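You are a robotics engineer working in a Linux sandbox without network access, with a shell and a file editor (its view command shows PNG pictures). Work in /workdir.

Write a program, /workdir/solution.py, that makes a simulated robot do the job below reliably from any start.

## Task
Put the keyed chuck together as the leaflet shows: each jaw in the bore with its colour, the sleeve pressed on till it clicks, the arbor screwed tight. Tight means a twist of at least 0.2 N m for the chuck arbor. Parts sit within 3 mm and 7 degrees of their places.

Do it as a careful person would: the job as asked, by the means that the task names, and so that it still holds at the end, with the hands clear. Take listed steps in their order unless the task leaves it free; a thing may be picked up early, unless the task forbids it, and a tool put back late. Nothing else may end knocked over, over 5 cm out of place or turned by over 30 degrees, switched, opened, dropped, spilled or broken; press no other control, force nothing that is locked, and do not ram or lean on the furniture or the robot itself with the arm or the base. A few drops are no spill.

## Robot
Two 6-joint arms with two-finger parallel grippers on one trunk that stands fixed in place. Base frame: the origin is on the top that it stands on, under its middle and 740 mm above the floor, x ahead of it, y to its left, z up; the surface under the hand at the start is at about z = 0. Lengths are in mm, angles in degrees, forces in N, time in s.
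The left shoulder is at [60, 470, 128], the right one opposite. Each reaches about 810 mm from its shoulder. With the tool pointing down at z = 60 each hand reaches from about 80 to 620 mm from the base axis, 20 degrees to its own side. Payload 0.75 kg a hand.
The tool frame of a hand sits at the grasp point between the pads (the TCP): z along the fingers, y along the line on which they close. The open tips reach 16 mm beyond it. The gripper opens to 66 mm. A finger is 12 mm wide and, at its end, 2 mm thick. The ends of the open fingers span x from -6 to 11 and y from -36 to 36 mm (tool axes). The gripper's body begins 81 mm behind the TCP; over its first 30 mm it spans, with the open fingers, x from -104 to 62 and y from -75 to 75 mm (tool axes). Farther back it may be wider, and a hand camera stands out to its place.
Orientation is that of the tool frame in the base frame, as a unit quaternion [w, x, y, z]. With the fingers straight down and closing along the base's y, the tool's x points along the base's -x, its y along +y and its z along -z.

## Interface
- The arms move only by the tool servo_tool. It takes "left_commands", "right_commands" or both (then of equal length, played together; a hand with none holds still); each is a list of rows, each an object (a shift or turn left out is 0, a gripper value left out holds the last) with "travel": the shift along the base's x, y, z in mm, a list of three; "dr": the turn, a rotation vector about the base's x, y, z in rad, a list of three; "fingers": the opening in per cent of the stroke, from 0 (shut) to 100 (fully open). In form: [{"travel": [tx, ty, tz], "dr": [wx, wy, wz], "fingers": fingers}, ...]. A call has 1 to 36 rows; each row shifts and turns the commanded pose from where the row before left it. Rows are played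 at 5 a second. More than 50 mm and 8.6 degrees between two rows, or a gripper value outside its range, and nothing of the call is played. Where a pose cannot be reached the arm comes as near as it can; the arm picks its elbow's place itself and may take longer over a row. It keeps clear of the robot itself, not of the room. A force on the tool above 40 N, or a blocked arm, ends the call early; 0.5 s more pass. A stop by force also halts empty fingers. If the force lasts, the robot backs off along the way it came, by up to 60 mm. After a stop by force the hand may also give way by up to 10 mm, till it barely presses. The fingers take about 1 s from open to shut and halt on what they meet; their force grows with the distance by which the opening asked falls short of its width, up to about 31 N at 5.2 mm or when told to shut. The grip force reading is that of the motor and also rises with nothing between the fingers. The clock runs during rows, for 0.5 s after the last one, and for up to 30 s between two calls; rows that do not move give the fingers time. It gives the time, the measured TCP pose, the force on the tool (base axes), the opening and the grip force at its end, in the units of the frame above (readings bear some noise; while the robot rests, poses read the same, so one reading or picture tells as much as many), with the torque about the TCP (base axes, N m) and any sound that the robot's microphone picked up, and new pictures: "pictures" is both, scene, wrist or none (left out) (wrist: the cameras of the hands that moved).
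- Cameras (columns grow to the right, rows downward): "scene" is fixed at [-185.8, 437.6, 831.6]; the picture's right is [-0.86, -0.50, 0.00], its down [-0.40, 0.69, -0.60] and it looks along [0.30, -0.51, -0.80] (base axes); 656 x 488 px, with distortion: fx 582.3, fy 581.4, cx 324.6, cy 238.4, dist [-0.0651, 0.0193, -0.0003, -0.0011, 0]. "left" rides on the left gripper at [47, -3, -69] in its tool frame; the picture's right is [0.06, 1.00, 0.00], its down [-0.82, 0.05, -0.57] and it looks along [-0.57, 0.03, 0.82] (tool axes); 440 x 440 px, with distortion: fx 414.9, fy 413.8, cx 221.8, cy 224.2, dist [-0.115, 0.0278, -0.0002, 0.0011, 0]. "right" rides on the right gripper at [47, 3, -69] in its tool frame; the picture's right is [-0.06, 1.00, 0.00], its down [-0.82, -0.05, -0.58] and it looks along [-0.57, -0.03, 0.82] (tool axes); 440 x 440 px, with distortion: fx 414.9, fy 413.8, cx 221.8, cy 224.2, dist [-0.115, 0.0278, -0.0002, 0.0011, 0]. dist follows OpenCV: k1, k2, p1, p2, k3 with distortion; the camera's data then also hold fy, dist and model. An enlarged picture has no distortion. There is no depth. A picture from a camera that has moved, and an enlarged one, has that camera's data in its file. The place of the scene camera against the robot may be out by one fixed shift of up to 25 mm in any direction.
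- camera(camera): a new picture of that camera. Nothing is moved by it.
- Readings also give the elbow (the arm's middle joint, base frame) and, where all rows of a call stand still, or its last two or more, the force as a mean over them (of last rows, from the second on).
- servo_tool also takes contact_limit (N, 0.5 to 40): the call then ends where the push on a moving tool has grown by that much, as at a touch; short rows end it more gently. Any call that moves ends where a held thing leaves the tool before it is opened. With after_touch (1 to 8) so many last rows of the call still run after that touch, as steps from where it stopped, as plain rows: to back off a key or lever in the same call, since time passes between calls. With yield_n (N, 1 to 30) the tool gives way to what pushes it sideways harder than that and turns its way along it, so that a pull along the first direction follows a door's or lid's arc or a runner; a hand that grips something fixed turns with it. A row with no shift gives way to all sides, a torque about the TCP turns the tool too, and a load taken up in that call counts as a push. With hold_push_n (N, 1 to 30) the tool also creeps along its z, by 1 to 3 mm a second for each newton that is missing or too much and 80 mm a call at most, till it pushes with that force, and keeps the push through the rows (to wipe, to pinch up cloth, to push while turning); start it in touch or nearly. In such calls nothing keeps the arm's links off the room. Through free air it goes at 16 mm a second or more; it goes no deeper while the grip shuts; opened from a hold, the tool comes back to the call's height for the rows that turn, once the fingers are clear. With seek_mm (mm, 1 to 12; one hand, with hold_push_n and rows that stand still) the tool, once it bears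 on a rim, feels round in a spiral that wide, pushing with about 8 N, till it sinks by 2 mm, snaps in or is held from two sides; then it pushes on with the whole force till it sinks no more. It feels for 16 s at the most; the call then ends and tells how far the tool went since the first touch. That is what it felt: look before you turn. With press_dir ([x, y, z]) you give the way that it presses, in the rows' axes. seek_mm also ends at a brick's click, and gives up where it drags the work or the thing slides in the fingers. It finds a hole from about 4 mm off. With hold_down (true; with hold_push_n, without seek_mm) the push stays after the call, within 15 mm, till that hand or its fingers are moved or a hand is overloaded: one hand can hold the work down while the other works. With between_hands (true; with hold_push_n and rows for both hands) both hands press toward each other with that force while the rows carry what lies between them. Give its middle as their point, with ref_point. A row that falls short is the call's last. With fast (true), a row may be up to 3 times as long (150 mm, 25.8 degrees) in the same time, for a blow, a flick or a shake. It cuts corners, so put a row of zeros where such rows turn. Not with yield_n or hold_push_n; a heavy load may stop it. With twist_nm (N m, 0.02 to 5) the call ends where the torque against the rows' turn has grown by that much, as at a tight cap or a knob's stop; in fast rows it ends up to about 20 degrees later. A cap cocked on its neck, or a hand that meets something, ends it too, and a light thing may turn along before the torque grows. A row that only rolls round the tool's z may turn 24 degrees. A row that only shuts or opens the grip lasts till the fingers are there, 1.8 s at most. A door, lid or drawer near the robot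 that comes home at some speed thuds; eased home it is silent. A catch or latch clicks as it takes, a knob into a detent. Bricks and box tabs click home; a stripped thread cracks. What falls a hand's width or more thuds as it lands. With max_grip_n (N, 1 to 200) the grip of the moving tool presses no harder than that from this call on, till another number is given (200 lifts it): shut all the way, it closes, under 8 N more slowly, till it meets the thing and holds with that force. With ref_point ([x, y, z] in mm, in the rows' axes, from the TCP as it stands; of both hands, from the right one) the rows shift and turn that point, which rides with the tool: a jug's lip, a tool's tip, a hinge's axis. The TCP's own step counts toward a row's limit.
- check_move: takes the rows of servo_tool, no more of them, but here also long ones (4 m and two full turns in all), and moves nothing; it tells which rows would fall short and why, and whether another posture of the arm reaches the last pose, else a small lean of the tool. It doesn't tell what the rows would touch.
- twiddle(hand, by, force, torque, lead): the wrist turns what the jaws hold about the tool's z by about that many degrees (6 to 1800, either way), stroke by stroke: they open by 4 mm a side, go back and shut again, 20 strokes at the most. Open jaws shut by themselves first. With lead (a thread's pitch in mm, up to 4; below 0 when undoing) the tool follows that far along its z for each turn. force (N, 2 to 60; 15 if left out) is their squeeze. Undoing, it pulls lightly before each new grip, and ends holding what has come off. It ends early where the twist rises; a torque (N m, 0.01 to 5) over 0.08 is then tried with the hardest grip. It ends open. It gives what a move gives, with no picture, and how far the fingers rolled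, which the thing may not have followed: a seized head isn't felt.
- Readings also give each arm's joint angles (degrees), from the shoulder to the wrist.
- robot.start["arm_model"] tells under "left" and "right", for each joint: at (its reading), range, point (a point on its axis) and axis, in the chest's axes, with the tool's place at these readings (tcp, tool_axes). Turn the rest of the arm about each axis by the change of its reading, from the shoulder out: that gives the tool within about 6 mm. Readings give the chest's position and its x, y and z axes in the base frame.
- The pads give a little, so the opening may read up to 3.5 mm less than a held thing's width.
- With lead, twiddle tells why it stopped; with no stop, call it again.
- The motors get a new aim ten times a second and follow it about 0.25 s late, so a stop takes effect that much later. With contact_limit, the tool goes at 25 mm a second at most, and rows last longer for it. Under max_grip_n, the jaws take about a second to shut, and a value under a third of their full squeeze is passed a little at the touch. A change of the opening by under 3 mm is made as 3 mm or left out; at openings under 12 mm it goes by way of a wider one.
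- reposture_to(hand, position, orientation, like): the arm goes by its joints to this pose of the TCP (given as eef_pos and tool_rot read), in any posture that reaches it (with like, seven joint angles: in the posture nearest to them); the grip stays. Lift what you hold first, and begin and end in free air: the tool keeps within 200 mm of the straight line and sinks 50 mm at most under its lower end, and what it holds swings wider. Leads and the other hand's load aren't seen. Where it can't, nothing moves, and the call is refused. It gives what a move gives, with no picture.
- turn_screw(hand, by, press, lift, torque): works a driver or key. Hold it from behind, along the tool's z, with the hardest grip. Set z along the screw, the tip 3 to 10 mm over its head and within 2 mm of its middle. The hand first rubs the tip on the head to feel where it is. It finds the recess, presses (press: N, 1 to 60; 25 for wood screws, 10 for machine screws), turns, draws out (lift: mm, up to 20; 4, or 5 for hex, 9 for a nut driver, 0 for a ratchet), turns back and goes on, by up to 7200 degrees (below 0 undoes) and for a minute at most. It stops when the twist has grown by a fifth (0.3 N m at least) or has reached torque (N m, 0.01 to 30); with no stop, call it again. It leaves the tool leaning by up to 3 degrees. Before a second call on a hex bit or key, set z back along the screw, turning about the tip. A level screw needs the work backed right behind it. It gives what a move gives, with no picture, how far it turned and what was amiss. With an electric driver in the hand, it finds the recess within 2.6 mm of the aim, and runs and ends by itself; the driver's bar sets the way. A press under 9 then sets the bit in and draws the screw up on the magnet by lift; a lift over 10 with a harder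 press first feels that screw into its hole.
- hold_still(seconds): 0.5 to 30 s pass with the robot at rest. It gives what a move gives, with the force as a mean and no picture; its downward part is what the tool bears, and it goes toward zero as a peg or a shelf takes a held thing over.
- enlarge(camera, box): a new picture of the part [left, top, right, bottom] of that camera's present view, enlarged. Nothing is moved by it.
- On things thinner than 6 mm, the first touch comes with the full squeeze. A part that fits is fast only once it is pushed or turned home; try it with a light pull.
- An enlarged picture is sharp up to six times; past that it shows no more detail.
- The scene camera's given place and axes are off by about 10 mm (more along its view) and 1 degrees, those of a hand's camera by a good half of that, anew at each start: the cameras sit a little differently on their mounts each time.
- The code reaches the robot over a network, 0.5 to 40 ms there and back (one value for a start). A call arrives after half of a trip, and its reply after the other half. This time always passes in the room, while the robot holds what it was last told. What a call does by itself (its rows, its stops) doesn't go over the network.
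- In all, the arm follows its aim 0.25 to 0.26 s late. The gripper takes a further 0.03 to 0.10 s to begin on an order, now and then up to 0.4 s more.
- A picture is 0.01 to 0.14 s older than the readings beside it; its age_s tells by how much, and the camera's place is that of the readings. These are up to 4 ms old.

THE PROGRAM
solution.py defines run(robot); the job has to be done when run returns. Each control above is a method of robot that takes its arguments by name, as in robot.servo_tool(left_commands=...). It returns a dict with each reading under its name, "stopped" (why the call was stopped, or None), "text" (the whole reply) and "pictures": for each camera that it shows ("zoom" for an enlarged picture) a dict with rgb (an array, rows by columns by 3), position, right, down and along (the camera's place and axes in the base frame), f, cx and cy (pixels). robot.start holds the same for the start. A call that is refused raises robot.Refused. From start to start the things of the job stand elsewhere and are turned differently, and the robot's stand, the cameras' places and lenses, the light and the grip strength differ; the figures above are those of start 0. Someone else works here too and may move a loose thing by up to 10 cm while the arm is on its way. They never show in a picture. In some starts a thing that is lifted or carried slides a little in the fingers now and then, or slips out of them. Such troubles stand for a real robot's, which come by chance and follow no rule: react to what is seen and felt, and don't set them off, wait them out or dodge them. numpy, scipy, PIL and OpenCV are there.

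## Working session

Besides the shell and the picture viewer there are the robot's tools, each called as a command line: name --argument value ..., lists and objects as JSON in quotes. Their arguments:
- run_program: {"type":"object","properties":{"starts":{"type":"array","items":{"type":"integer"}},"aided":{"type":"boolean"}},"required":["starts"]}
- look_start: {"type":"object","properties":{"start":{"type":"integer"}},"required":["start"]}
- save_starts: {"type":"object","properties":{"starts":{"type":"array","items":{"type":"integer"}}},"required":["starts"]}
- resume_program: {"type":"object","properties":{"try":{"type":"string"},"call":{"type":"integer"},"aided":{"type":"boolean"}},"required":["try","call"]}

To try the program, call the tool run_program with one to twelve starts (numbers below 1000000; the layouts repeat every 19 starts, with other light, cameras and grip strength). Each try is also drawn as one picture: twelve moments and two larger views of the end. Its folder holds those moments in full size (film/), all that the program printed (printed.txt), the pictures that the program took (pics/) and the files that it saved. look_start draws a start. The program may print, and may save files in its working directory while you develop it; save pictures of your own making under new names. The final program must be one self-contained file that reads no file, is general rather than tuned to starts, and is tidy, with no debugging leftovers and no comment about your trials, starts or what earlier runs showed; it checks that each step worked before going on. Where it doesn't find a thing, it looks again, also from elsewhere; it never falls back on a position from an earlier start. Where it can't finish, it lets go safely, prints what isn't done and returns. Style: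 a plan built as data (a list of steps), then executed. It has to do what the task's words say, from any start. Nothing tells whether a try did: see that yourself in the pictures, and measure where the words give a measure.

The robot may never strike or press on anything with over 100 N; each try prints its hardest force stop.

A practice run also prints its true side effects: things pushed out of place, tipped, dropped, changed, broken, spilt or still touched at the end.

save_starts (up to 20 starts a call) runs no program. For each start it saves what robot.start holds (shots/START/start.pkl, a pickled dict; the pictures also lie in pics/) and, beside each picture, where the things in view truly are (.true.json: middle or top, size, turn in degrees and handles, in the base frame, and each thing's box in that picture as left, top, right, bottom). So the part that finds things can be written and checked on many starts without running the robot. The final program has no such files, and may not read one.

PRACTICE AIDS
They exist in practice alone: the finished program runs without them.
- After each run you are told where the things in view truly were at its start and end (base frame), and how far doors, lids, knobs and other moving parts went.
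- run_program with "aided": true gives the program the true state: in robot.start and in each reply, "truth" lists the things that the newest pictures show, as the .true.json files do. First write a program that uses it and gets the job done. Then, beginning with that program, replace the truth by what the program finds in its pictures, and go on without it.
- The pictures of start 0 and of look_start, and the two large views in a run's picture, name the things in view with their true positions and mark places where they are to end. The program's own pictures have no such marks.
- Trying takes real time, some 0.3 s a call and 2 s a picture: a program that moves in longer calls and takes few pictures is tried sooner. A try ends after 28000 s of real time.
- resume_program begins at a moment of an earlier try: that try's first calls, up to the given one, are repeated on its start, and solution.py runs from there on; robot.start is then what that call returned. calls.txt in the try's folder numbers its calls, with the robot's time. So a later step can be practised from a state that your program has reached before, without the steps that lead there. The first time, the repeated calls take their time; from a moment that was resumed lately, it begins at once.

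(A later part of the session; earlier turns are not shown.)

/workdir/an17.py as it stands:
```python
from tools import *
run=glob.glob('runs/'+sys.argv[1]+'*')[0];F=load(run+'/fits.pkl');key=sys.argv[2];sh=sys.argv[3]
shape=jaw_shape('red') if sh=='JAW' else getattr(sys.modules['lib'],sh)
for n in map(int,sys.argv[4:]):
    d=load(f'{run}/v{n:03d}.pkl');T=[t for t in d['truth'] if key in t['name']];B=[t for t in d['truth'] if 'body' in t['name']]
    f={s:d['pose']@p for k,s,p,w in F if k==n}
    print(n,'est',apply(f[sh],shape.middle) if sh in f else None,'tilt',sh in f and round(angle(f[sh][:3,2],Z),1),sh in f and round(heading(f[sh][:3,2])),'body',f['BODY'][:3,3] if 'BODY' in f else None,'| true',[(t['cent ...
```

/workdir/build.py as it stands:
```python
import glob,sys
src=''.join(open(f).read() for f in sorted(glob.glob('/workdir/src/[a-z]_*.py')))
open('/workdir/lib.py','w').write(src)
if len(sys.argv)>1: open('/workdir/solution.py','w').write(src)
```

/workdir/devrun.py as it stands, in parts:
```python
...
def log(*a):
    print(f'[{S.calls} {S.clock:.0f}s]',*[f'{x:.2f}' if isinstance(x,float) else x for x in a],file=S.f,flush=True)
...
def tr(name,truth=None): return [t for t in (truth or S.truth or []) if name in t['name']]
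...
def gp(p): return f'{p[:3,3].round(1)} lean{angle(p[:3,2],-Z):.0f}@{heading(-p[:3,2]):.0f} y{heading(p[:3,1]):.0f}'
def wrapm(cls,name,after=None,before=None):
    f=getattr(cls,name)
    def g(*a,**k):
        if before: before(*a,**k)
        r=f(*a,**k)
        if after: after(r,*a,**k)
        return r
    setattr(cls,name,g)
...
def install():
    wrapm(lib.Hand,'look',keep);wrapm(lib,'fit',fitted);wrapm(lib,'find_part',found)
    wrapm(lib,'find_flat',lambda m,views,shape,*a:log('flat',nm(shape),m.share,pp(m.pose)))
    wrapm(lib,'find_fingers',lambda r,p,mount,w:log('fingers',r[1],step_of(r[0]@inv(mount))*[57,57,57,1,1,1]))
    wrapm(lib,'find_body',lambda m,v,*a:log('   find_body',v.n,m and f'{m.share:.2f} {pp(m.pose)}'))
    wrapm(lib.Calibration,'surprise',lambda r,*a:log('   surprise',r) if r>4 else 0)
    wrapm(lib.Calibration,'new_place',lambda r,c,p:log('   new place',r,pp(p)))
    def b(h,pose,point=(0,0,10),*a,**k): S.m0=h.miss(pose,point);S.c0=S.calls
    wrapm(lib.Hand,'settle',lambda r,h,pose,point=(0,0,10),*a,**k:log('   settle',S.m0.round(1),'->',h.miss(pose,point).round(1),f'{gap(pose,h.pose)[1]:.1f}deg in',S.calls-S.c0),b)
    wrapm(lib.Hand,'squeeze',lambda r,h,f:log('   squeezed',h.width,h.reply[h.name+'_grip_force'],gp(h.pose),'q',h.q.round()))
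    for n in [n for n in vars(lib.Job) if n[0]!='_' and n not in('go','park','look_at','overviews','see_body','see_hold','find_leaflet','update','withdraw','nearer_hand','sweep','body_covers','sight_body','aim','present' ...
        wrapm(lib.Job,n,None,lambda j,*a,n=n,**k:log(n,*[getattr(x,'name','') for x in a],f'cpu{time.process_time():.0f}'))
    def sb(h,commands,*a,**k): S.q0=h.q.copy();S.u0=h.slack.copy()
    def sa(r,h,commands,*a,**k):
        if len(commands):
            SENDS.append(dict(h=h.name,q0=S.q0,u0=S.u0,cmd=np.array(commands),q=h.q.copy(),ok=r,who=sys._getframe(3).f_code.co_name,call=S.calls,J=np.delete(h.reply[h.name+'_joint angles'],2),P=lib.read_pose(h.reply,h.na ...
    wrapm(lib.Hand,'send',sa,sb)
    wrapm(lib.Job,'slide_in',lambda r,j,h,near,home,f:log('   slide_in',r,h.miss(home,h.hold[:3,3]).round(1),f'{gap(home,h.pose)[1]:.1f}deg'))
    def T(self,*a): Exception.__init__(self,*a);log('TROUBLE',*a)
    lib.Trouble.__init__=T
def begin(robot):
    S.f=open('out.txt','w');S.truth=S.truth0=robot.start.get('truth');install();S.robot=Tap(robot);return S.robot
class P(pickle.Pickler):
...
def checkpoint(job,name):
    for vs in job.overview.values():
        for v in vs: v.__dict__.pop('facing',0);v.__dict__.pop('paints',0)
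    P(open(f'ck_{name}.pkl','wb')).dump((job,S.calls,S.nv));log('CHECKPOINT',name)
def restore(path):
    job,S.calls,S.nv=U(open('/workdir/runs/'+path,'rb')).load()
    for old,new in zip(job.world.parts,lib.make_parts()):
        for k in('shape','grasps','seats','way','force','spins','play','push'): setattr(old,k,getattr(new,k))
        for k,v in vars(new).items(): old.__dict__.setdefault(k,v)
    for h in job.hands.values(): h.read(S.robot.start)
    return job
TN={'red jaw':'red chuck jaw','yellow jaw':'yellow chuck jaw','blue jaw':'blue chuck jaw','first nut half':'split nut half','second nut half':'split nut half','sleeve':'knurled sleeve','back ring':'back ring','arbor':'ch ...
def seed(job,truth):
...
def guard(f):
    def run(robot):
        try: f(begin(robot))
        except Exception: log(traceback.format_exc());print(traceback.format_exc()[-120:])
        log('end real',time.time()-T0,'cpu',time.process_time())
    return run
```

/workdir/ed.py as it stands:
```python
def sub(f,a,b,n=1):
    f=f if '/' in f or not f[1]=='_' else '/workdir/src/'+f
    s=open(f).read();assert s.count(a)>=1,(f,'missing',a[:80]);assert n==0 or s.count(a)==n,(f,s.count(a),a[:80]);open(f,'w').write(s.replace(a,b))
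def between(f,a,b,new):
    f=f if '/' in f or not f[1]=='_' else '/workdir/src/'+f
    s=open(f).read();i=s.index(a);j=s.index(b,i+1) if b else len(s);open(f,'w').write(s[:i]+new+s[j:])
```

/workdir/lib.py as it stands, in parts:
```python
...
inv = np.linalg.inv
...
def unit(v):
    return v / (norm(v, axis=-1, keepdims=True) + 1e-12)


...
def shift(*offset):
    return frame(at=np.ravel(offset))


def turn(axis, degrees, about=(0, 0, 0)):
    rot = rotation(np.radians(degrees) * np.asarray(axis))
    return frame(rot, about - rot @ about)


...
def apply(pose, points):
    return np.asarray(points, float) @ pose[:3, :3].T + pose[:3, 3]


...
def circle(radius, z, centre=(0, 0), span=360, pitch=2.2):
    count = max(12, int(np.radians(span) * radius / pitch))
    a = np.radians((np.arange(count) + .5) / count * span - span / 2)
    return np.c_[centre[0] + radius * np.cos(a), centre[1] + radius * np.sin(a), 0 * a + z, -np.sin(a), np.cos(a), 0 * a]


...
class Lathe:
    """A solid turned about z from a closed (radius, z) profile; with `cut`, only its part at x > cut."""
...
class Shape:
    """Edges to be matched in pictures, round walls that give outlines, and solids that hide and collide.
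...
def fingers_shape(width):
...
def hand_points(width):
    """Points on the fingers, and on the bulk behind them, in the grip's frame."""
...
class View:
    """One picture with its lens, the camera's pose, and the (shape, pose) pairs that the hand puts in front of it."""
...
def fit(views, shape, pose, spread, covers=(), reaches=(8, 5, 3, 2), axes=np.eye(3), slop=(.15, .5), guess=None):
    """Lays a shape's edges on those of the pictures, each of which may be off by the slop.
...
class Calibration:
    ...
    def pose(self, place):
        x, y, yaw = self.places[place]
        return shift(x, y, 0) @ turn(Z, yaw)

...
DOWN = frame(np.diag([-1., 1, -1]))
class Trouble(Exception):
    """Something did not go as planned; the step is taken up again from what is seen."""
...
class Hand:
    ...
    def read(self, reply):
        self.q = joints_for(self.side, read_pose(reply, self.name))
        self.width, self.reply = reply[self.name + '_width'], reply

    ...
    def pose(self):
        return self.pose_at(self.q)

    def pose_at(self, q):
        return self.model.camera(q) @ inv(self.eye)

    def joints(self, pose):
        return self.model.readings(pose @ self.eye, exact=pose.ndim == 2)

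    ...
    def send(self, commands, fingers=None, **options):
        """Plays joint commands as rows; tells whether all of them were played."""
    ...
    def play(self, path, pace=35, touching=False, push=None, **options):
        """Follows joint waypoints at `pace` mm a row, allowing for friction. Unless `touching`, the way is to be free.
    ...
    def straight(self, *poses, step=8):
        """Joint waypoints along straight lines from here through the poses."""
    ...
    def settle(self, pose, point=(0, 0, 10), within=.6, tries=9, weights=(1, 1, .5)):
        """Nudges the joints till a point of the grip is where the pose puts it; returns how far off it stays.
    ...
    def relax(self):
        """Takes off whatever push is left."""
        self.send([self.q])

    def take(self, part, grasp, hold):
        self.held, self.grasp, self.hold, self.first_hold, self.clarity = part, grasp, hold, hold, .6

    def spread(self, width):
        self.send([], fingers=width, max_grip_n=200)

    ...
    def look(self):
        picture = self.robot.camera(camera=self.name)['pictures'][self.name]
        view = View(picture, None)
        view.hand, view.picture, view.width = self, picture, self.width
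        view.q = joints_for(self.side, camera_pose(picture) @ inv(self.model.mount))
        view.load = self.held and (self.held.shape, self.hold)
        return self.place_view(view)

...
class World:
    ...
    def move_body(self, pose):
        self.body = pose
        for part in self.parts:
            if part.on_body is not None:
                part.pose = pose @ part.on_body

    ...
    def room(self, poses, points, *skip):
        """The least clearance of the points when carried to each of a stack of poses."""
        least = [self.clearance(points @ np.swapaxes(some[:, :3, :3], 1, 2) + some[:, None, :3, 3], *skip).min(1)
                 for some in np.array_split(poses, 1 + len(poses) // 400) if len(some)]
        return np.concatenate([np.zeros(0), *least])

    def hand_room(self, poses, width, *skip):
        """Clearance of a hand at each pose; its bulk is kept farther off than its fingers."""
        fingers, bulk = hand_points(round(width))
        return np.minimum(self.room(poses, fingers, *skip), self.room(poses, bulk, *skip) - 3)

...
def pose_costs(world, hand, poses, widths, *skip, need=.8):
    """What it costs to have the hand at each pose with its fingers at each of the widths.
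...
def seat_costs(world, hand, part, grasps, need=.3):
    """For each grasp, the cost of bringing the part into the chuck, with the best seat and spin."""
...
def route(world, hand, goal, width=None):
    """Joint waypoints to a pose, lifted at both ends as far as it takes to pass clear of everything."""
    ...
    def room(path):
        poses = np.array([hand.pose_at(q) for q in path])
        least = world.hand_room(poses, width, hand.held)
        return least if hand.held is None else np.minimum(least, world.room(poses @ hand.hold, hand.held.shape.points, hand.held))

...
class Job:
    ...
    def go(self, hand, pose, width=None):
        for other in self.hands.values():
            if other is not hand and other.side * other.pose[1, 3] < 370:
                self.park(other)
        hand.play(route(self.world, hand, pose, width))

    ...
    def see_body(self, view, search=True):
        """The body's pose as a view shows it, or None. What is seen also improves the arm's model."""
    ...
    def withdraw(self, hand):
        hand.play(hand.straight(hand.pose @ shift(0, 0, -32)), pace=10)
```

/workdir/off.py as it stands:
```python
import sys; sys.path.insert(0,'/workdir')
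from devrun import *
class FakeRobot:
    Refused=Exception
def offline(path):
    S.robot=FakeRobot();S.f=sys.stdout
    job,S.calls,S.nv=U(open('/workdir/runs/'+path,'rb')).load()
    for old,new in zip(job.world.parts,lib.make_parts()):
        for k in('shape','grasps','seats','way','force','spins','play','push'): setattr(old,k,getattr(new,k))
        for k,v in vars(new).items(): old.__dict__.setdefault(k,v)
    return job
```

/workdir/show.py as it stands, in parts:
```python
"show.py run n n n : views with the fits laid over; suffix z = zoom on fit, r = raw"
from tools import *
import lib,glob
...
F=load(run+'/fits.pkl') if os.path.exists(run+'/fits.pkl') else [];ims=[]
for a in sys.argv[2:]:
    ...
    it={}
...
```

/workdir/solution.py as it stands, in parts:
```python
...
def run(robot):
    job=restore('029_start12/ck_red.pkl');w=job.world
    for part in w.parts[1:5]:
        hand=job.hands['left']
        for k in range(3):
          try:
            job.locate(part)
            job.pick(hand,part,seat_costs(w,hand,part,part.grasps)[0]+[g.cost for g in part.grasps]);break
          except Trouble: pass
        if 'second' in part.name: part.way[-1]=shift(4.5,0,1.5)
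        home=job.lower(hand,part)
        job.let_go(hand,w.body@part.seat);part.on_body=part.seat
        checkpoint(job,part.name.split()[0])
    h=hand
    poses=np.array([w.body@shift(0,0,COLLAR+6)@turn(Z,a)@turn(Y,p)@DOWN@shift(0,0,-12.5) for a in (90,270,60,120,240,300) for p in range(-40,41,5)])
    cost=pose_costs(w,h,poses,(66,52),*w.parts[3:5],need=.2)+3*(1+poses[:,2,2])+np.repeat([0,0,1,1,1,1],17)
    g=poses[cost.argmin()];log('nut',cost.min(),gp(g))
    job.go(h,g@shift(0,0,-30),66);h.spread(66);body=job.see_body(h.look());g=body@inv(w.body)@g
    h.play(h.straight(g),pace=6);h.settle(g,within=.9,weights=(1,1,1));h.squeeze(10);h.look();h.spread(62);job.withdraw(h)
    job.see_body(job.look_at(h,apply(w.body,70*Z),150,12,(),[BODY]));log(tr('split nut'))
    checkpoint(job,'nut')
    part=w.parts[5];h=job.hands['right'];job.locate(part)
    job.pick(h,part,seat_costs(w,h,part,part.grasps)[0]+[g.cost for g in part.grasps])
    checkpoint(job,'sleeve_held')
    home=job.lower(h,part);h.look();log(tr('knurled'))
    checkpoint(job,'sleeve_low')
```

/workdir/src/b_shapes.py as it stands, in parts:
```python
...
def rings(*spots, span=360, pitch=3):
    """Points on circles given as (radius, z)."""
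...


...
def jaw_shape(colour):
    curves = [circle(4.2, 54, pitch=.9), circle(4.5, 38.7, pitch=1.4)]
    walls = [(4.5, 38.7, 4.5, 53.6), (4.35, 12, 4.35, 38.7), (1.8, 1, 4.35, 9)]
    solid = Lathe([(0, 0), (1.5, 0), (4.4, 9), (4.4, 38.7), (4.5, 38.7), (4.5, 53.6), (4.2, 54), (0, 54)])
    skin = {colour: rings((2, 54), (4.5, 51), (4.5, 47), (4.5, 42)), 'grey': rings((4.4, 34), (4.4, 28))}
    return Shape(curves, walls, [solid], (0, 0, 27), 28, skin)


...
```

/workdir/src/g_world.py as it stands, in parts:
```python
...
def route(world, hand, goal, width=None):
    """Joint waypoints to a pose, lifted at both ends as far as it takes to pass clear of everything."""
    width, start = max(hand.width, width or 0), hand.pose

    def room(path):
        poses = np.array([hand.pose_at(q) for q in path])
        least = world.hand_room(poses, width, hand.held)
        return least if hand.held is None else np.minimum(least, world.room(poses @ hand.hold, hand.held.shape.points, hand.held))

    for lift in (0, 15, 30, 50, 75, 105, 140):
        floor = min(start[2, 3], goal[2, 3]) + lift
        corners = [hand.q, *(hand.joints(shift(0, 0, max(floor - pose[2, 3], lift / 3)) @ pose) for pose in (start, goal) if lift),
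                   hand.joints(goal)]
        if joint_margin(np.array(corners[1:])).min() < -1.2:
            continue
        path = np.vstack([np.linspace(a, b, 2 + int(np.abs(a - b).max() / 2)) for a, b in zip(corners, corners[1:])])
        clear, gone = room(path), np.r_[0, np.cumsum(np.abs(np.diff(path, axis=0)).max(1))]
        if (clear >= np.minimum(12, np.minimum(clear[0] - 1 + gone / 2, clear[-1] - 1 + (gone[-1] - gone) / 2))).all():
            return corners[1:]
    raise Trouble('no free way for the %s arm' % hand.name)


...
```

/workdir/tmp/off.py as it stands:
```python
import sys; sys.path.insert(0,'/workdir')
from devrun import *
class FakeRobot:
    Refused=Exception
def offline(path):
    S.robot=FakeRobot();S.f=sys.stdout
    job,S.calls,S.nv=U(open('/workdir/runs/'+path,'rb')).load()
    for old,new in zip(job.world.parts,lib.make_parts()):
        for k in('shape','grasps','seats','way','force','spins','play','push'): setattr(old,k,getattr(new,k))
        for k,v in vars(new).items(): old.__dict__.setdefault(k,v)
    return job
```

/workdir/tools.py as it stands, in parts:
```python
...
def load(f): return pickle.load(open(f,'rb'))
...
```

```bash
cd /workdir && cat > t.py <<'E'
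from tools import *
S=load(glob.glob('runs/'+sys.argv[1]+'*')[0]+'/sends.pkl');a,b=int(sys.argv[2]),int(sys.argv[3])
for s in S:
    if a<=s['call']<=b: print(s['call'],s['who'][:8],'ask',(s['cmd'][-1]-s['q0']).round(2),'got',(s['q']-s['q0']).round(2),'P',s['P'][:3,3].round(1),'F',np.round(s['F'],0),len(s['cmd']))
E
cp t.py sends.py; python sends.py 030 120 143; python show.py 030 45z 46z 47z 48z 49z 54
```

```text
121 go ask [ 1.54  6.61 -9.98  0.6   1.37  1.95] got [ 1.82  6.36 -9.73  0.35  1.32  2.06] P [157.8  -1.  133.1] F [-5. 10. -3.] 9
123 aim ask [-1.33  1.03  0.57  0.54 -0.64 -1.41] got [-1.25  0.47  0.78  1.   -0.88 -1.5 ] P [165.4   0.2 126.4] F [ 1. -5.  6.] 5
124 settle ask [ 0.    0.39  0.   -0.6   0.    0.  ] got [ 0.21 -0.04 -0.08 -0.63  0.04  0.11] P [165.5   0.5 126.3] F [-6. 11.  2.] 4
125 settle ask [ 0.    0.43  0.   -0.4   0.    0.  ] got [ 0.03  0.03 -0.02 -0.11 -0.03 -0.06] P [165.6   0.4 126. ] F [-5.  7.  5.] 4
126 settle ask [ 0.    0.41  0.   -0.36  0.    0.36] got [ 0.06  0.03 -0.08 -0.16  0.04  0.46] P [165.6   0.3 126. ] F [-3.  7.  7.] 4
127 settle ask [ 0.    0.42  0.   -0.33  0.    0.16] got [ 0.11  0.15 -0.32 -0.25  0.02  0.43] P [165.9  -0.8 126.1] F [ 1. -5. 10.] 4
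128 settle ask [ 0.    0.44  0.   -0.34  0.28  0.  ] got [ 0.02  0.26 -0.42 -0.09  0.51 -0.06] P [165.9  -0.8 126. ] F [-3.  5. 10.] 4
129 settle ask [ 0.    0.46  0.   -0.3   0.    1.07] got [ 0.11  0.22 -0.31 -0.07  0.11  0.99] P [165.5  -1.8 125.7] F [-0. -3. 15.] 4
130 settle ask [ 0.    0.37  0.   -0.48  0.39 -0.57] got [ 0.33  0.17 -0.1  -0.28  0.2  -0.77] P [163.4  -1.8 124.5] F [-0. -3. 16.] 4
131 settle ask [ 0.    0.21  0.   -0.85  0.    1.24] got [-0.1   1.32  0.5  -1.75 -0.69  0.97] P [169.4   1.  108.8] F [-0. -2. -0.] 4
132 settle ask [ 0.   -1.36  0.    1.11  0.45 -0.53] got [-0.57 -0.11 -0.1   1.    0.7  -0.96] P [170.3   2.4 111.5] F [  5. -14.  -0.] 5
134 settle ask [ 0.   -1.07  0.    1.17  0.   -0.38] got [-0.14 -0.83 -0.05  0.92  0.39  0.04] P [168.4   2.2 119.8] F [ 1. -3. -3.] 5
135 settle ask [ 0.   -0.2   0.    0.54 -0.29 -0.72] got [-0.14 -0.09  0.11  0.48 -0.39 -0.55] P [168.6   1.  120.5] F [-1. -1. -2.] 4
136 settle ask [ 0.    0.    0.    0.35  0.   -0.5 ] got [-0.14  0.08 -0.14  0.33  0.28 -0.61] P [168.6   1.1 121. ] F [  5. -10.   1.] 4
137 settle ask [ 0.    0.    0.    0.28  0.   -0.44] got [-0.04 -0.1   0.15  0.16 -0.14 -0.48] P [168.5   1.1 121.3] F [ 1. -1. -3.] 4
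138 slide_in ask [ 0.08 -0.25  1.45 -0.26 -1.87  0.11] got [-0.04 -0.32  1.51 -0.29 -1.93  0.25] P [170.2   1.8 115.7] F [  5. -12.   2.] 7
139 slide_in ask [-0.1   0.42  0.72  0.12 -0.93 -0.72] got [-0.22  0.01  1.02  0.16 -1.11 -0.56] P [171.6   2.9 110.5] F [-1.  2. -2.] 6
140 slide_in ask [-0.09  0.77  0.43  0.05 -0.8  -0.73] got [-0.24  0.18  0.74  0.28 -0.88 -1.01] P [172.9   3.5 105.5] F [ 3. -6.  3.] 6
141 slide_in ask [ 0.06  0.92 -0.11 -0.95  0.01  0.28] got [ 0.29  0.02 -0.02 -0.62 -0.09  0.06] P [172.4   3.5 104.7] F [  2. -11.   6.] 5
142 slide_in ask [-0.32  1.24  0.11 -1.01  0.05  0.22] got [ 0.    0.01  0.02  0.   -0.03 -0.01] P [172.4   3.5 104.5] F [-3.  2.  5.] 5
143 aim ask [ 0.51 -0.45 -2.64  0.14  3.17  1.96] got [ 0.27 -0.46 -2.15  0.3   2.88  2.11] P [168.5   2.2 119.9] F [ 1.  1. -4.] 6
```

View /workdir/tmp/a.png

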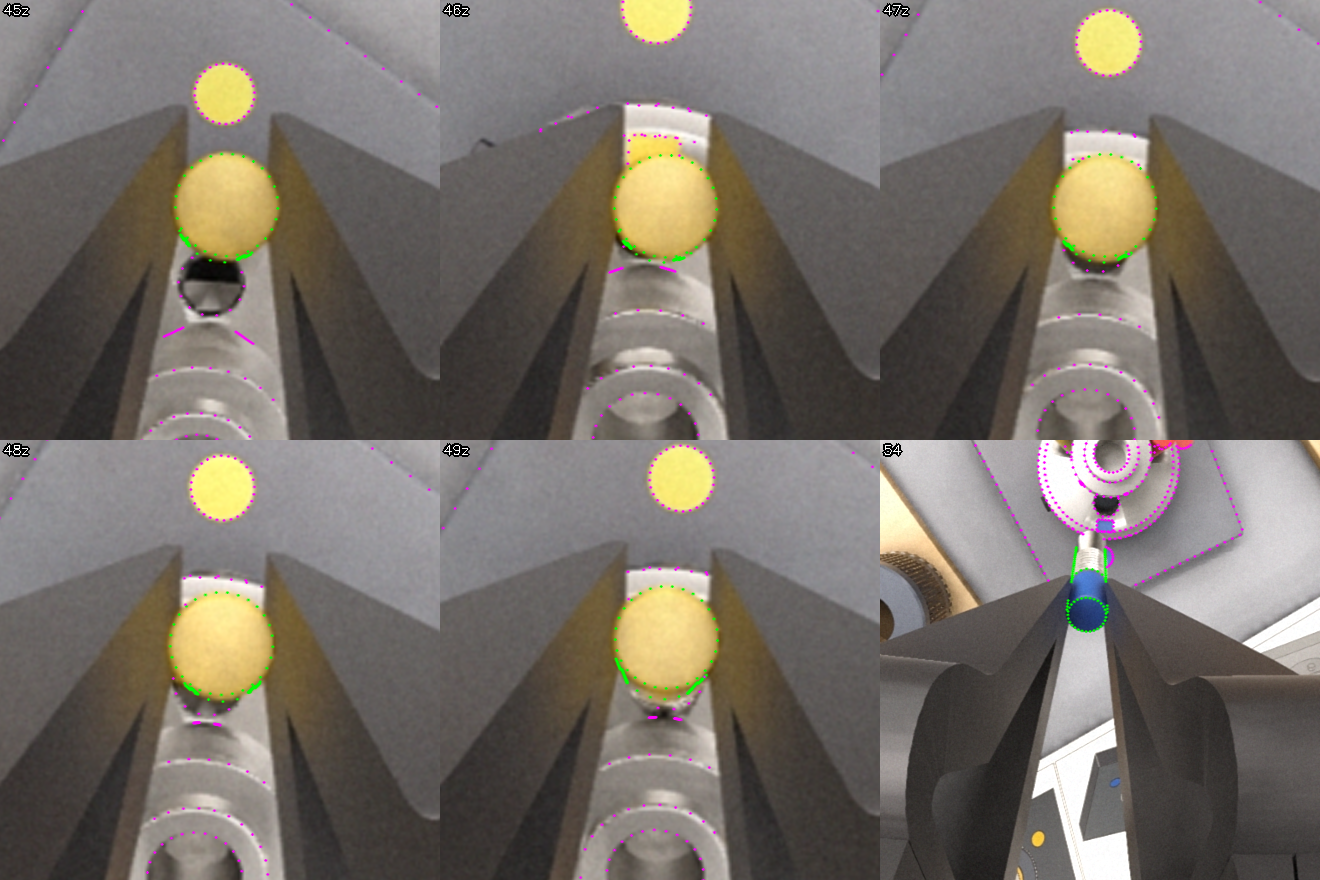

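```bash
cd /workdir && cat > t.py <<'E'
from off import *
job=offline('030_start12/ck_yellow.pkl');w=job.world;h=job.hands['left'];p=w.parts[1]
S_=load('runs/030_start12/sends.pkl')
for s in S_:
    if s['call'] in(121,123,125,130,131,137,142,179):
        G=h.pose_at(s['q']);J=G@h.hold
        f,b=hand_points(8)
        print(s['call'],gp(G),'tip',apply(inv(w.body),J[:3,3]).round(1),'r',np.hypot(*apply(inv(w.body),J[:3,3])[:2]).round(1),'room',w.room(G[None],f,p),w.room(G[None],b,p),w.room(J[None],p.shape.points,p),s['q'].round(1))
print(h.hold, h.eye)
for n in (44,45,46,47): print(n,[(t['centre'],t['tilt'],t['foot_top_z']) for t in load(f'runs/030_start12/v{n:03d}.pkl')['truth'] if 'yellow' in t['name']])
E
python t.py; ls runs/030_start12/film; python show.py 030 44r 45r 46r
```

```text
121 [154.5  -3.  128.1] lean19@21 y112 tip [-22.5 -10.6  75.1] r 24.9 room [22.91] [25.] [10.9] [69.4 23.8 77.6 22.3 77.9 87.7]
123 [161.9  -1.6 121.3] lean19@22 y112 tip [-16.1  -8.6  68.2] r 18.3 room [16.3] [25.] [4.4] [68.2 24.3 78.4 23.3 77.  86.2]
125 [162.2  -1.5 121. ] lean19@22 y112 tip [-15.2  -8.2  68. ] r 17.3 room [16.06] [25.] [3.56] [68.4 24.3 78.3 22.5 77.  86.3]
130 [160.1  -3.8 119.6] lean18@20 y112 tip [-16.7  -9.9  66.7] r 19.4 room [17.86] [25.] [4.4] [69.1 25.1 77.1 21.7 77.9 87.3]
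131 [166.2  -1.1 104.2] lean16@15 y113 tip [-10.3  -4.2  51.7] r 11.2 room [4.96] [25.] [-9.9] [68.9 26.4 77.6 19.9 77.2 88.3]
137 [165.1  -0.7 116.3] lean19@18 y112 tip [-13.3  -6.3  63.2] r 14.7 room [11.89] [25.] [0.9] [67.9 25.4 77.6 22.8 78.  85.7]
142 [168.8   1.7  99.6] lean18@21 y112 tip [-8.9 -3.8 46.6] r 9.7 room [-0.3] [25.] [-11.4] [67.7 25.3 80.8 22.3 74.  84.5]
179 [166.7   1.5  96.6] lean18@24 y111 tip [-10.   -5.2  43.8] r 11.3 room [0.4] [25.] [-10.3] [68.1 24.9 82.  22.  72.4 83.5]
[[  0.65   0.55   0.53 -25.53]
 [  0.65  -0.76  -0.01   0.47]
 [  0.4    0.35  -0.85  47.34]
 [  0.     0.     0.     1.  ]] [[  0.07  -0.81  -0.58  44.19]
 [  1.     0.05   0.04   0.29]
 [ -0.    -0.58   0.82 -75.26]
 [  0.     0.     0.     1.  ]]
44 [([160.0, 41.0, 96.0], 12, [68.0, 124.0])]
45 [([158.0, 0.0, 96.0], 11, [68.0, 123.0])]
46 [([172.0, 4.0, 75.0], 14, [48.0, 103.0])]
47 [([169.0, 3.0, 84.0], 12, [57.0, 112.0])]
00_0s.png
01_21s.png
02_48s.png
03_68s.png
04_88s.png
05_112s.png
06_143s.png
07_184s.png
08_216s.png
09_266s.png
10_314s.png
11_368s.png
```

View /workdir/runs/030_start12/film.png

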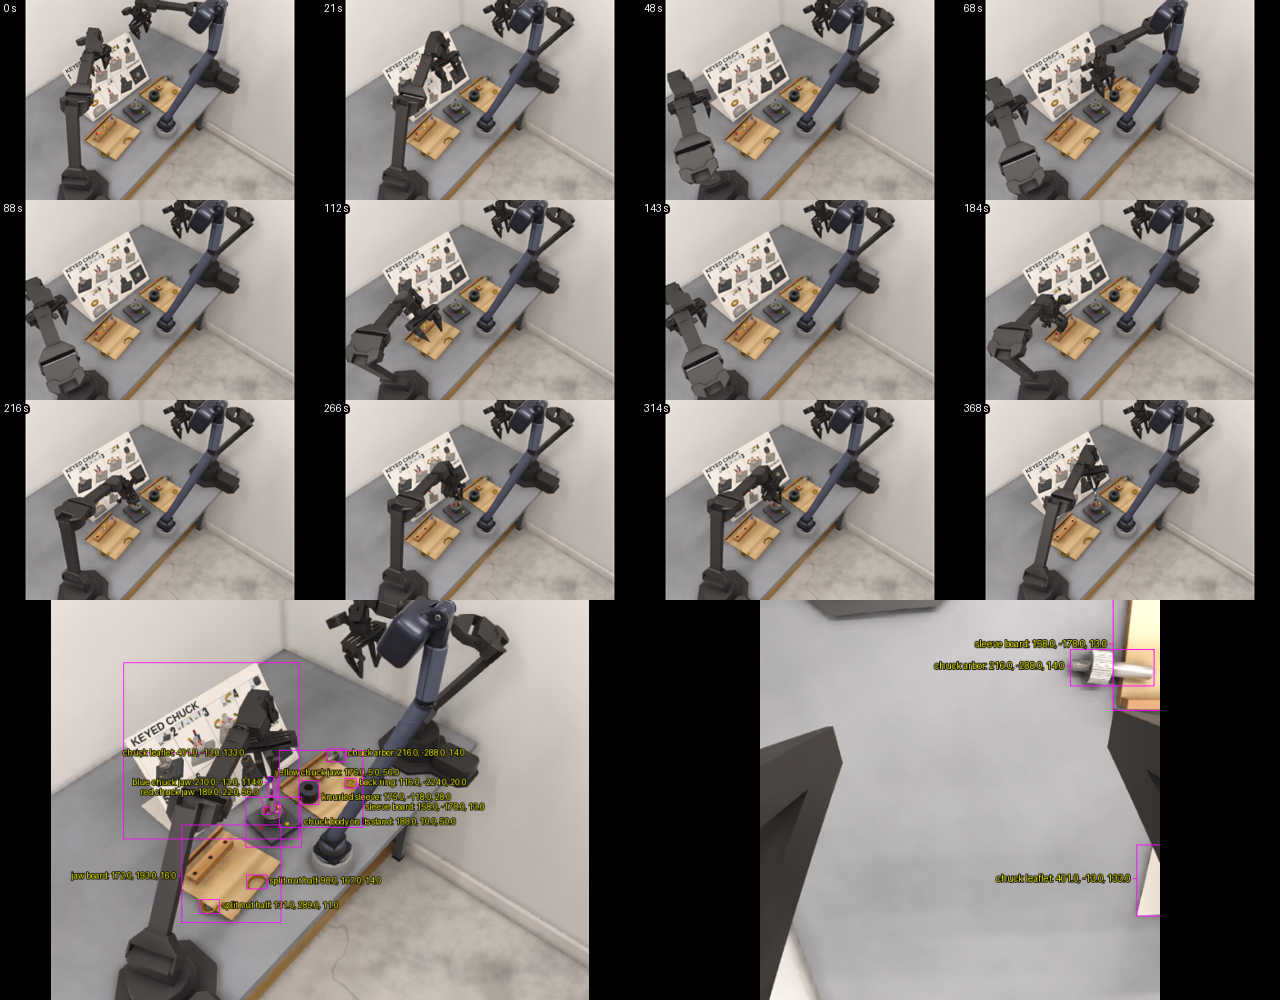

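```bash
cd /workdir && python an17.py 030 yellow JAW 42 43 44 45 46 47 48 49; python an17.py 030 blue JAW 52 53 54;  python an17.py 029 red JAW 35 36 37 38 39; python show.py 030 42z 43z 44z 53z 54z 45
```

```text
42 est [216.14 198.35  36.76] tilt 0.8 -51 body None | true [([217.0, 198.0, 36.0], 0, [9.0, 63.0])] [[188.0, 10.0, 50.0]]
43 est [217.61 197.43  73.27] tilt 1.1 -40 body None | true [([218.0, 198.0, 71.0], 1, [44.0, 99.0])] [[188.0, 10.0, 50.0]]
44 est [159.06  39.57  97.85] tilt 12.8 -151 body [186.56   8.31  -0.11] | true [([160.0, 41.0, 96.0], 12, [68.0, 124.0])] [[188.0, 10.0, 50.0]]
45 est [156.91  -2.12 103.34] tilt 14.0 -161 body [186.37   8.51   0.11] | true [([158.0, 0.0, 96.0], 11, [68.0, 123.0])] [[188.0, 10.0, 50.0]]
46 est [169.89   2.58  81.98] tilt 15.2 -152 body [186.7    8.54  -0.04] | true [([172.0, 4.0, 75.0], 14, [48.0, 103.0])] [[188.0, 10.0, 50.0]]
47 est [166.8    1.23  91.17] tilt 13.3 -159 body [186.56   8.69   0.06] | true [([169.0, 3.0, 84.0], 12, [57.0, 112.0])] [[188.0, 10.0, 50.0]]
48 est [165.2   1.4  93.8] tilt 13.8 -155 body [186.62   8.37   0.07] | true [([167.0, 3.0, 87.0], 13, [59.0, 115.0])] [[188.0, 10.0, 50.0]]
49 est [167.06  -0.22  91.24] tilt 15.4 -161 body [186.41   8.33   0.11] | true [([170.0, 2.0, 85.0], 17, [57.0, 113.0])] [[188.0, 10.0, 50.0]]
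52 est [222.64 141.73  36.94] tilt 0.7 -56 body None | true [([223.0, 143.0, 36.0], 0, [9.0, 63.0])] [[188.0, 10.0, 50.0]]
53 est [222.68 141.64  71.96] tilt 0.8 -38 body None | true [([224.0, 143.0, 70.0], 0, [43.0, 97.0])] [[188.0, 10.0, 50.0]]
54 est [208.   -14.   116.46] tilt 14.3 -35 body [186.35   8.99   0.07] | true [([210.0, -13.0, 114.0], 14, [86.0, 141.0])] [[188.0, 10.0, 50.0]]
35 est [209.71 251.49  36.43] tilt 0.2 -67 body None | true [([210.0, 253.0, 36.0], 0, [9.0, 63.0])] [[188.0, 10.0, 50.0]]
36 est [208.93 251.64  71.17] tilt 1.8 -85 body None | true [([210.0, 252.0, 70.0], 0, [43.0, 97.0])] [[188.0, 10.0, 50.0]]
37 est [189.25  37.79  96.81] tilt 13.3 80 body [185.13   8.19   0.22] | true [([191.0, 38.0, 96.0], 15, [68.0, 123.0])] [[188.0, 10.0, 50.0]]
38 est [189.53  36.54 103.66] tilt 14.5 81 body [185.69   8.01   0.22] | true [([190.0, 33.0, 100.0], 18, [73.0, 127.0])] [[188.0, 10.0, 50.0]]
39 est [189.07  29.35  92.03] tilt 11.9 78 body [185.88   7.83  -0.08] | true [([190.0, 28.0, 89.0], 12, [61.0, 116.0])] [[188.0, 10.0, 50.0]]
```

View /workdir/tmp/a.png

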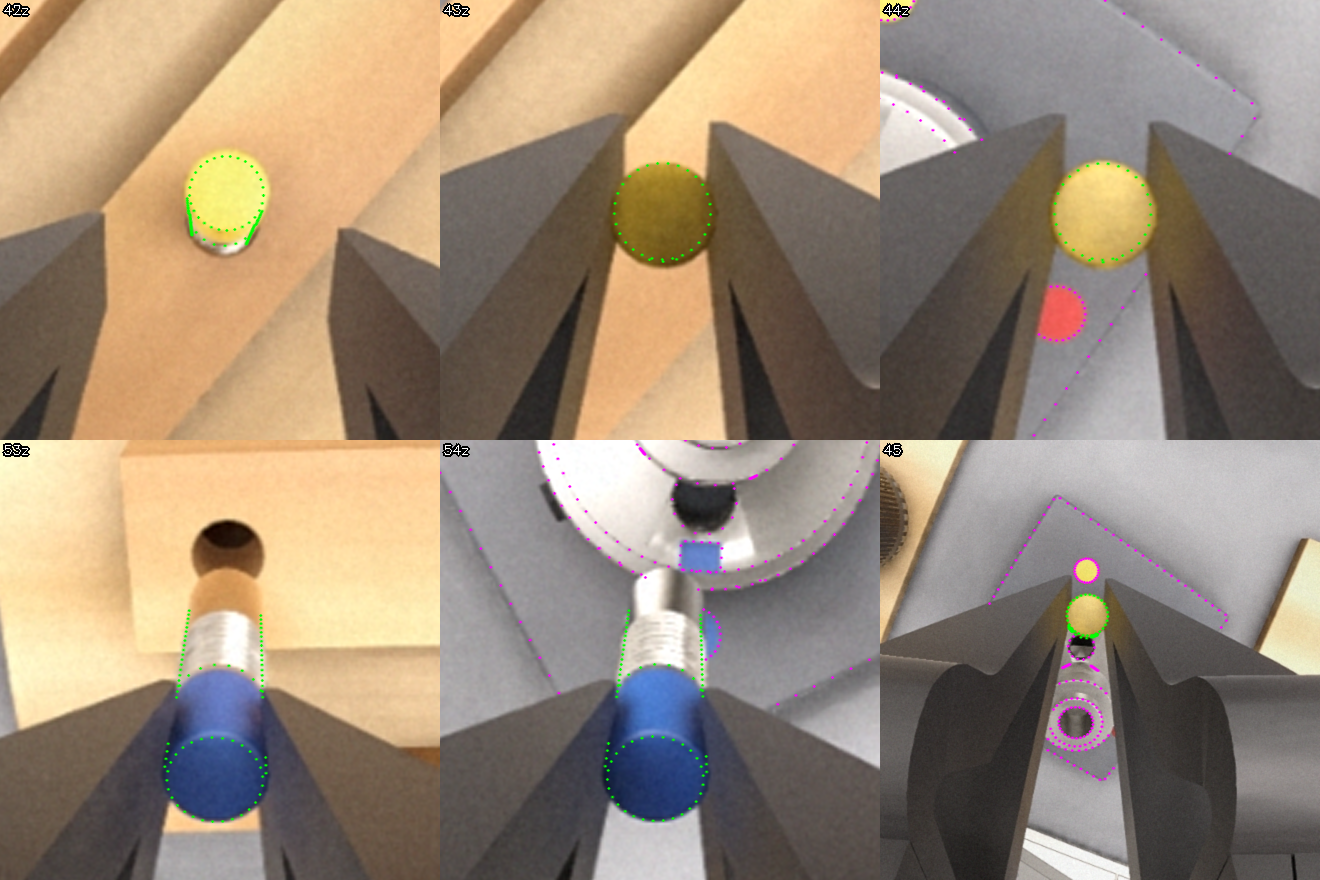

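```bash
cd /workdir && cat > t.py <<'E'
from tools import *
import lib
def mk(colour,rt,rw,rs):
    curves = [circle(rt, 54, pitch=.9), circle(rw, 38.7, pitch=1.4)]
    walls = [(rw, 38.7, rw, 53.6), (rs, 9, rs, 38.7)]
    solid = Lathe([(0, 0), (1.5, 0), (rs, 8), (rs, 38.7), (rw, 38.7), (rw, 53.9), (rt, 54), (0, 54)])
    return Shape(curves, walls, [solid], (0, 0, 27), 28, {})
data=[]
for run,key,ns in (('030','yellow',range(42,50)),('030','blue',(52,53,54)),('029','red',range(35,40))):
    run=glob.glob('runs/'+run+'*')[0];F=load(run+'/fits.pkl')
    for n in ns:
        d=load(f'{run}/v{n:03d}.pkl');T=[t for t in d['truth'] if key in t['name']][0]
        v=View(d['pic'],d['pose']);v.covers=[(fingers_shape(d['width']),d['grip'])]
        P=[d['pose']@p for k,s,p,w in F if k==n and s=='JAW'][-1];data.append((n,v,P,T))
print(T)
for rt,rw,rs in ((4.2,4.5,4.35),(4.4,4.5,4.4),(4.5,4.5,4.45),(4.6,4.6,4.5),(4.5,4.6,4.4)):
    sh=mk('red',rt,rw,rs);out=[];ss=[]
    for n,v,P,T in data:
        m=max((fit([v],sh,shift(unit(apply(P,sh.middle)-v.pose[:3,3])*k)@P,(2,6),reaches=(4,3,2,2),slop=(.01,.05)) for k in(-3,0,3,6)),key=lambda m:m.share)
        out.append(apply(m.pose,sh.middle)[2]-np.mean(T['foot_top_z']));ss.append(m.share)
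    print(rt,rw,rs,np.round(out,1),np.mean(out).round(1),np.std(out).round(1),np.mean(ss).round(2))
E
python t.py
```

```text
{'name': 'red chuck jaw', 'centre': [190.0, 28.0, 89.0], 'size': [9.0, 9.0, 54.0], 'yaw': -99.0, 'tilt': 12, 'foot_top_z': [61.0, 116.0]}
4.2 4.5 4.35 [8.  9.6 7.4 6.7 6.7 6.9 7.5 7.1 3.5 4.1 5.2 3.  3.3 4.2 4.1 4.8] 5.8 1.9 0.73
4.4 4.5 4.4 [5.8 6.  2.2 6.4 3.9 5.1 5.8 2.  3.4 3.9 4.2 3.4 0.5 4.  3.2 3.4] 4.0 1.6 0.75
4.5 4.5 4.45 [ 5.   4.3  0.5  5.3  2.9  3.4  4.7  1.   2.1  2.6  3.9  2.  -0.6  3.4  2.7  2.9] 2.9 1.6 0.76
4.6 4.6 4.5 [ 2.9  2.  -1.5  3.6  0.7  1.3  2.9  3.  -0.6  0.9  2.9  0.5  1.2  2.3  1.9  2.1] 1.6 1.3 0.76
4.5 4.6 4.4 [3.6 3.7 0.5 4.4 1.3 2.9 3.5 0.8 1.7 2.7 4.5 1.3 3.  3.3 2.8 3.2] 2.7 1.2 0.73
```

```bash
cd /workdir && python - <<'E'
from ed import *
sub('/workdir/devrun.py',"except Exception: log(traceback.format_exc());print(traceback.format_exc()[-120:])","""except Exception:
            log(traceback.format_exc());print(traceback.format_exc()[-120:])
            if S.job: checkpoint(S.job,'fail')""")
sub('/workdir/devrun.py',"    for h in job.hands.values(): h.read(S.robot.start)\n","    for h in job.hands.values(): h.read(S.robot.start)\n    S.job=job\n")
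sub('/workdir/devrun.py',"    lib.Trouble.__init__=T\n","    lib.Trouble.__init__=T\n    wrapm(lib.Job,'__init__',lambda r,j,*a:setattr(S,'job',j))\n")
sub('b_shapes.py',"""    curves = [circle(4.2, 54, pitch=.9), circle(4.5, 38.7, pitch=1.4)]
    walls = [(4.5, 38.7, 4.5, 53.6), (4.35, 12, 4.35, 38.7), (1.8, 1, 4.35, 9)]
    solid = Lathe([(0, 0), (1.5, 0), (4.4, 9), (4.4, 38.7), (4.5, 38.7), (4.5, 53.6), (4.2, 54), (0, 54)])
    skin = {colour: rings((2, 54), (4.5, 51), (4.5, 47), (4.5, 42)), 'grey': rings((4.4, 34), (4.4, 28))}""","""    curves = [circle(4.62, 54, pitch=.9), circle(4.62, 38.7, pitch=1.4)]
    walls = [(4.62, 38.7, 4.62, 54), (4.55, 9, 4.55, 38.7), (1.8, 1, 4.5, 8)]
    solid = Lathe([(0, 0), (1.5, 0), (4.5, 8), (4.5, 54), (0, 54)])
    skin = {colour: rings((2, 54), (4.5, 51), (4.5, 47), (4.5, 42)), 'grey': rings((4.5, 34), (4.5, 28))}""")
E
python build.py; cat > t.py <<'E'
from off import *
job=offline('030_start12/ck_yellow.pkl');w=job.world;h=job.hands['left'];p=w.parts[2]
d=load('runs/030_start12/v054.pkl');F=load('runs/030_start12/fits.pkl');P=[d['pose']@x for k,s,x,_ in F if k==54 and s=='JAW'][-1]
h.q=d['q'];h.width=8.2;h.take(p,p.grasps[0],inv(d['grip'])@P);p.pose=None
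cost,[(seat,spin)]=seat_costs(w,h,p,[h.grasp._replace(pose=inv(h.hold))],-1.4)
G=w.body@seat@p.way[0]@spin@inv(h.hold);print(cost,gp(h.pose),gp(G),h.q,h.joints(G))
for s in np.linspace(0,1,11):
    g=h.pose_at(h.q+(h.joints(G)-h.q)*s)[None];print(w.hand_room(g,8,p),w.room(g@h.hold,p.shape.points,p))
route(w,h,G)
E
python t.py
```

```text
[0.59] [214.9 -19.  147.3] lean14@-36 y51 [216.  -15.3 133.3] lean13@-39 y51 [ 67.78  45.28  36.1   11.88 109.74  31.03] [ 67.92  42.99  42.84  10.56 105.02  30.55]
[22.] [10.44]
[22.] [10.1]
[22.] [9.9]
[22.] [9.8]
[22.] [9.7]
[22.] [9.6]
[22.] [9.5]
[22.] [9.4]
[22.] [9.2]
[22.] [9.1]
[22.] [9.]Traceback (most recent call last):
  File "/workdir/t.py", line 9, in <module>
    route(w,h,G)
    ~~~~~^^^^^^^
  File "/workdir/lib.py", line 1216, in route
    raise Trouble('no free way for the %s arm' % hand.name)
lib.Trouble: no free way for the left arm
```

```bash
cd /workdir && python - <<'E'
from ed import *
sub('g_world.py',"""        if (clear >= np.minimum(12, np.minimum(clear[0] - 1 + gone / 2, clear[-1] - 1 + (gone[-1] - gone) / 2))).all():""","""        first, last = (end - 1 - .3 * abs(end) for end in clear[[0, -1]])
        if (clear >= np.minimum(12, np.minimum(first + gone / 2, last + (gone[-1] - gone) / 2))).all():""")
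s=open('solution.py').read()
s=s.replace("029_start12/ck_red.pkl","030_start12/ck_yellow.pkl").replace("w.parts[1:5]","w.parts[2:5]")
open('solution.py','w').write(s)
E
python build.py
```

```text
(no output)
```

resume_program --try "030_start12" --call 181 --aided true

```text
start 12: the program ran to its end; ended at 568 s after 134 calls; force stops 0; side effects: ck sleeve is still touched; picture: runs/031_start12/film.png
truly, at the start (base frame, mm): chuck body on its stand middle [188.0, 10.0, 50.0], turned -9.0 degrees; red chuck jaw middle [210.0, 253.0, 36.0], turned -83.0 degrees; yellow chuck jaw middle [217.0, 198.0, 36.0], turned -83.0 degrees; blue chuck jaw middle [223.0, 143.0, 36.0], turned -83.0 degrees; split nut half middle [98.0, 167.0, 14.0], turned -23.0 degrees; split nut half middle [131.0, 289.0, 11.0], turned 112.0 degrees; back ring middle [116.0, -224.0, 20.0], turned -92.0 degrees; knurled sleeve middle [175.0, -118.0, 28.0], turned 173.0 degrees; chuck arbor middle [216.0, -288.0, 14.0], turned -97.0 degrees; chuck leaflet middle [401.0, -13.0, 133.0], turned -92.0 degrees; jaw board middle [172.0, 193.0, 16.0], turned -83.0 degrees; sleeve board middle [158.0, -178.0, 13.0], turned -92.0 degrees
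truly, at the end (base frame, mm): chuck body on its stand middle [188.0, 10.0, 50.0], turned -9.0 degrees; red chuck jaw middle [189.0, 22.0, 56.0], turned -98.0 degrees; yellow chuck jaw middle [176.0, 5.0, 56.0], turned 175.0 degrees; blue chuck jaw middle [198.0, 2.0, 56.0], turned -133.0 degrees; split nut half middle [199.0, 8.0, 67.0], turned -9.0 degrees; split nut half middle [175.0, 12.0, 67.0], turned 169.0 degrees; back ring middle [116.0, -224.0, 20.0], turned -92.0 degrees; knurled sleeve middle [187.0, 9.0, 86.0], turned -78.0 degrees; chuck arbor middle [216.0, -288.0, 14.0], turned -93.0 degrees; chuck leaflet middle [401.0, -13.0, 133.0], turned -92.0 degrees; jaw board middle [172.0, 193.0, 16.0], turned -83.0 degrees; sleeve board middle [158.0, -178.0, 13.0], turned -92.0 degrees
```

```bash
cd /workdir && ./o 031 | grep -v 'settle\|see_hold' | tail -62
```

```text
runs/031_start12
[181 0s] locate blue jaw cpu1
[185 350s]    found JAW 0.29 [216. 142.  43.] t1;
[185 350s]    found JAW 0.72 [223. 142.  36.] t1; 0.19 [211. 142.  39.] t1;
[185 350s] pick left blue jaw  cpu3
[188 356s]    fit pick JAW v[52] sh0.85 p0.87 n88 d[-0.4  0.2 -0.1] r[ 0.4 -0.4 -0. ]
[193 364s]    squeezed 8.20 30.30 [222.6 141.9  68.3] lean1@-176 y90 q [ 62.   8. 112.   3.  59.  63.]
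[195 366s] lower left blue jaw cpu5
[213 394s]    slide_in True [ 0.8 -0.5  0.5] 0.3deg
[213 394s] let_go left  cpu6
[215 397s] CHECKPOINT blue
[215 397s] locate first nut half cpu6
[219 405s]    found HALF 0.65 [129. 290.  10.] t38;
[219 405s]    found HALF 0.58 [131. 289.  11.] t37; 0.16 [117. 284.  10.] t34;
[219 405s] pick left first nut half  cpu11
[222 416s]    fit pick HALF v[59] sh0.85 p0.98 n174 d[ 0.1 -0.9 -1.1] r[ 0.4 -0.  -0.2]
[228 426s]    squeezed 47.60 10.40 [133.2 283.8  30.3] lean10@61 y16 q [ 58. -20. 152.  17.  42. -26.]
[230 428s] lower left first nut half cpu11
[241 444s]    slide_in True [ 0.  -3.1  2.8] 0.1deg
[241 444s] let_go left  cpu12
[243 447s] CHECKPOINT first
[243 447s] locate second nut half cpu13
[247 454s]    found HALF 0.33 [ 97. 167.   3.] t178;
[247 454s]    found HALF 0.76 [ 97. 167.  12.] t0;
[247 454s] pick left second nut half  cpu17
[250 461s]    fit pick HALF v[66] sh0.78 p0.92 n124 d[-0.3 -0.  -1.6] r[-0.5 -0.1 -0.1]
[254 468s]    squeezed 47.60 10.60 [ 90.2 169.8  26.3] lean22@-22 y67 q [ 71.  10. 121.  22.  63.  38.]
[256 470s] lower left second nut half cpu17
[267 486s]    slide_in True [-1.9 -0.1  3.3] 0.3deg
[267 486s] let_go left  cpu19
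[269 490s] CHECKPOINT second
[269 490s] nut 1.20 [186.7  11.4  80.1] lean15@81 y171
[280 512s]    squeezed 46.80 8.00 [186.4  12.9  79.5] lean15@82 y171 q [ 70.  18.  96.  11.  53. 148.]
[285 517s] [{'name': 'split nut half', 'centre': [199.0, 9.0, 67.0], 'size': [24.0, 49.0, 10.0], 'yaw': -10.0, 'tilt': 0, 'foot_top_z': [62.0, 72.0]}, {'name': 'split nut half', 'centre': [175.0, 14.0, 67.0], 'size': [24
[285 517s] CHECKPOINT nut
[285 517s] locate sleeve cpu21
[290 531s]    found SLEEVE 0.78 [ 174. -119.   29.] t0;
[290 531s] pick right sleeve  cpu22
[293 536s]    fit pick SLEEVE v[76] sh0.70 p0.98 n158 d[0.5 0.  0.5] r[ 0.5 -0.   0. ]
[298 544s]    squeezed 54.10 29.70 [ 175.1 -121.5   43.6] lean15@-88 y3 q [ 66.   3. 125.  15.  37. 152.]
[300 546s] CHECKPOINT sleeve_held
[300 546s] lower right sleeve cpu23
[314 568s]    slide_in True [ 1.   1.  -2.3] 0.2deg
[315 568s] [{'name': 'knurled sleeve', 'centre': [187.0, 9.0, 86.0], 'size': [55.0, 55.0, 39.0], 'yaw': -78.0, 'tilt': 1, 'foot_top_z': [66.0, 105.0]}]
[315 568s] CHECKPOINT sleeve_low
[315 568s] end real 188.35 cpu 25.43
```

```bash
cd /workdir && cat > solution.py <<'E'
import sys; sys.path.insert(0,'/workdir')
from devrun import *
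def st(h,key,tag=''):
    h.look();t=tr(key)[-1];log(tag,gp(h.pose),'F',h.reply.get(h.name+'_mean force'),'T',h.reply[h.name+'_ft_torque'],t['centre'],t['tilt'],t['foot_top_z'],t['yaw'])
@guard
def run(robot):
    job=restore('031_start12/ck_sleeve_low.pkl');w=job.world;h=job.hands['right'];part=w.parts[5]
    P0=h.pose;body=w.body
    for dz,f in ((5,0),(9,0),(9,4),(9,8)):
        h.play(h.straight(shift(0,0,-dz)@P0,step=3),pace=3,touching=True,push=(-f*Z,h.hold[:3,3]));h.send([h.q+h.slack]*3);st(h,'knurled',f'push {dz} {f}')
    h.relax();h.spread(66);h.held=None;job.withdraw(h);st(h,'knurled','released')
    part.on_body=part.seat;w.move_body(w.body)
    poses=np.array([w.body@shift(0,0,97)@turn(Z,a)@turn(Y,p)@DOWN@shift(0,0,-16) for a in range(0,360,15) for p in range(-40,41,5)])
    poses=shift(0,0,10)@poses
    cost=pose_costs(w,h,poses,(38,),need=.2)+3*(1+poses[:,2,2])+np.abs(h.joints(poses)-h.q).max(1)/60
    g=poses[cost.argmin()];log('press',cost.min(),gp(g))
    job.go(h,shift(0,0,15)@g,38);h.spread(38);b=job.see_body(h.look());g=b@inv(w.body)@g
    h.play(h.straight(shift(0,0,-3)@g),pace=6);h.settle(shift(0,0,-3)@g,(0,0,16),within=1.5);st(h,'knurled','above')
    checkpoint(job,'above')
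    g=shift(0,0,-12)@g
    for f in (0,5,10,15,20,25,30):
        h.play(h.straight(g,step=3),pace=3,touching=True,push=(-f*Z,(0,0,16)));h.send([h.q+h.slack]*3);st(h,'knurled',f'top {f}')
    h.relax();job.withdraw(h);st(h,'knurled','end');log(tr('split'),tr('jaw'))
    checkpoint(job,'sleeve')
E
```

```text
(no output)
```

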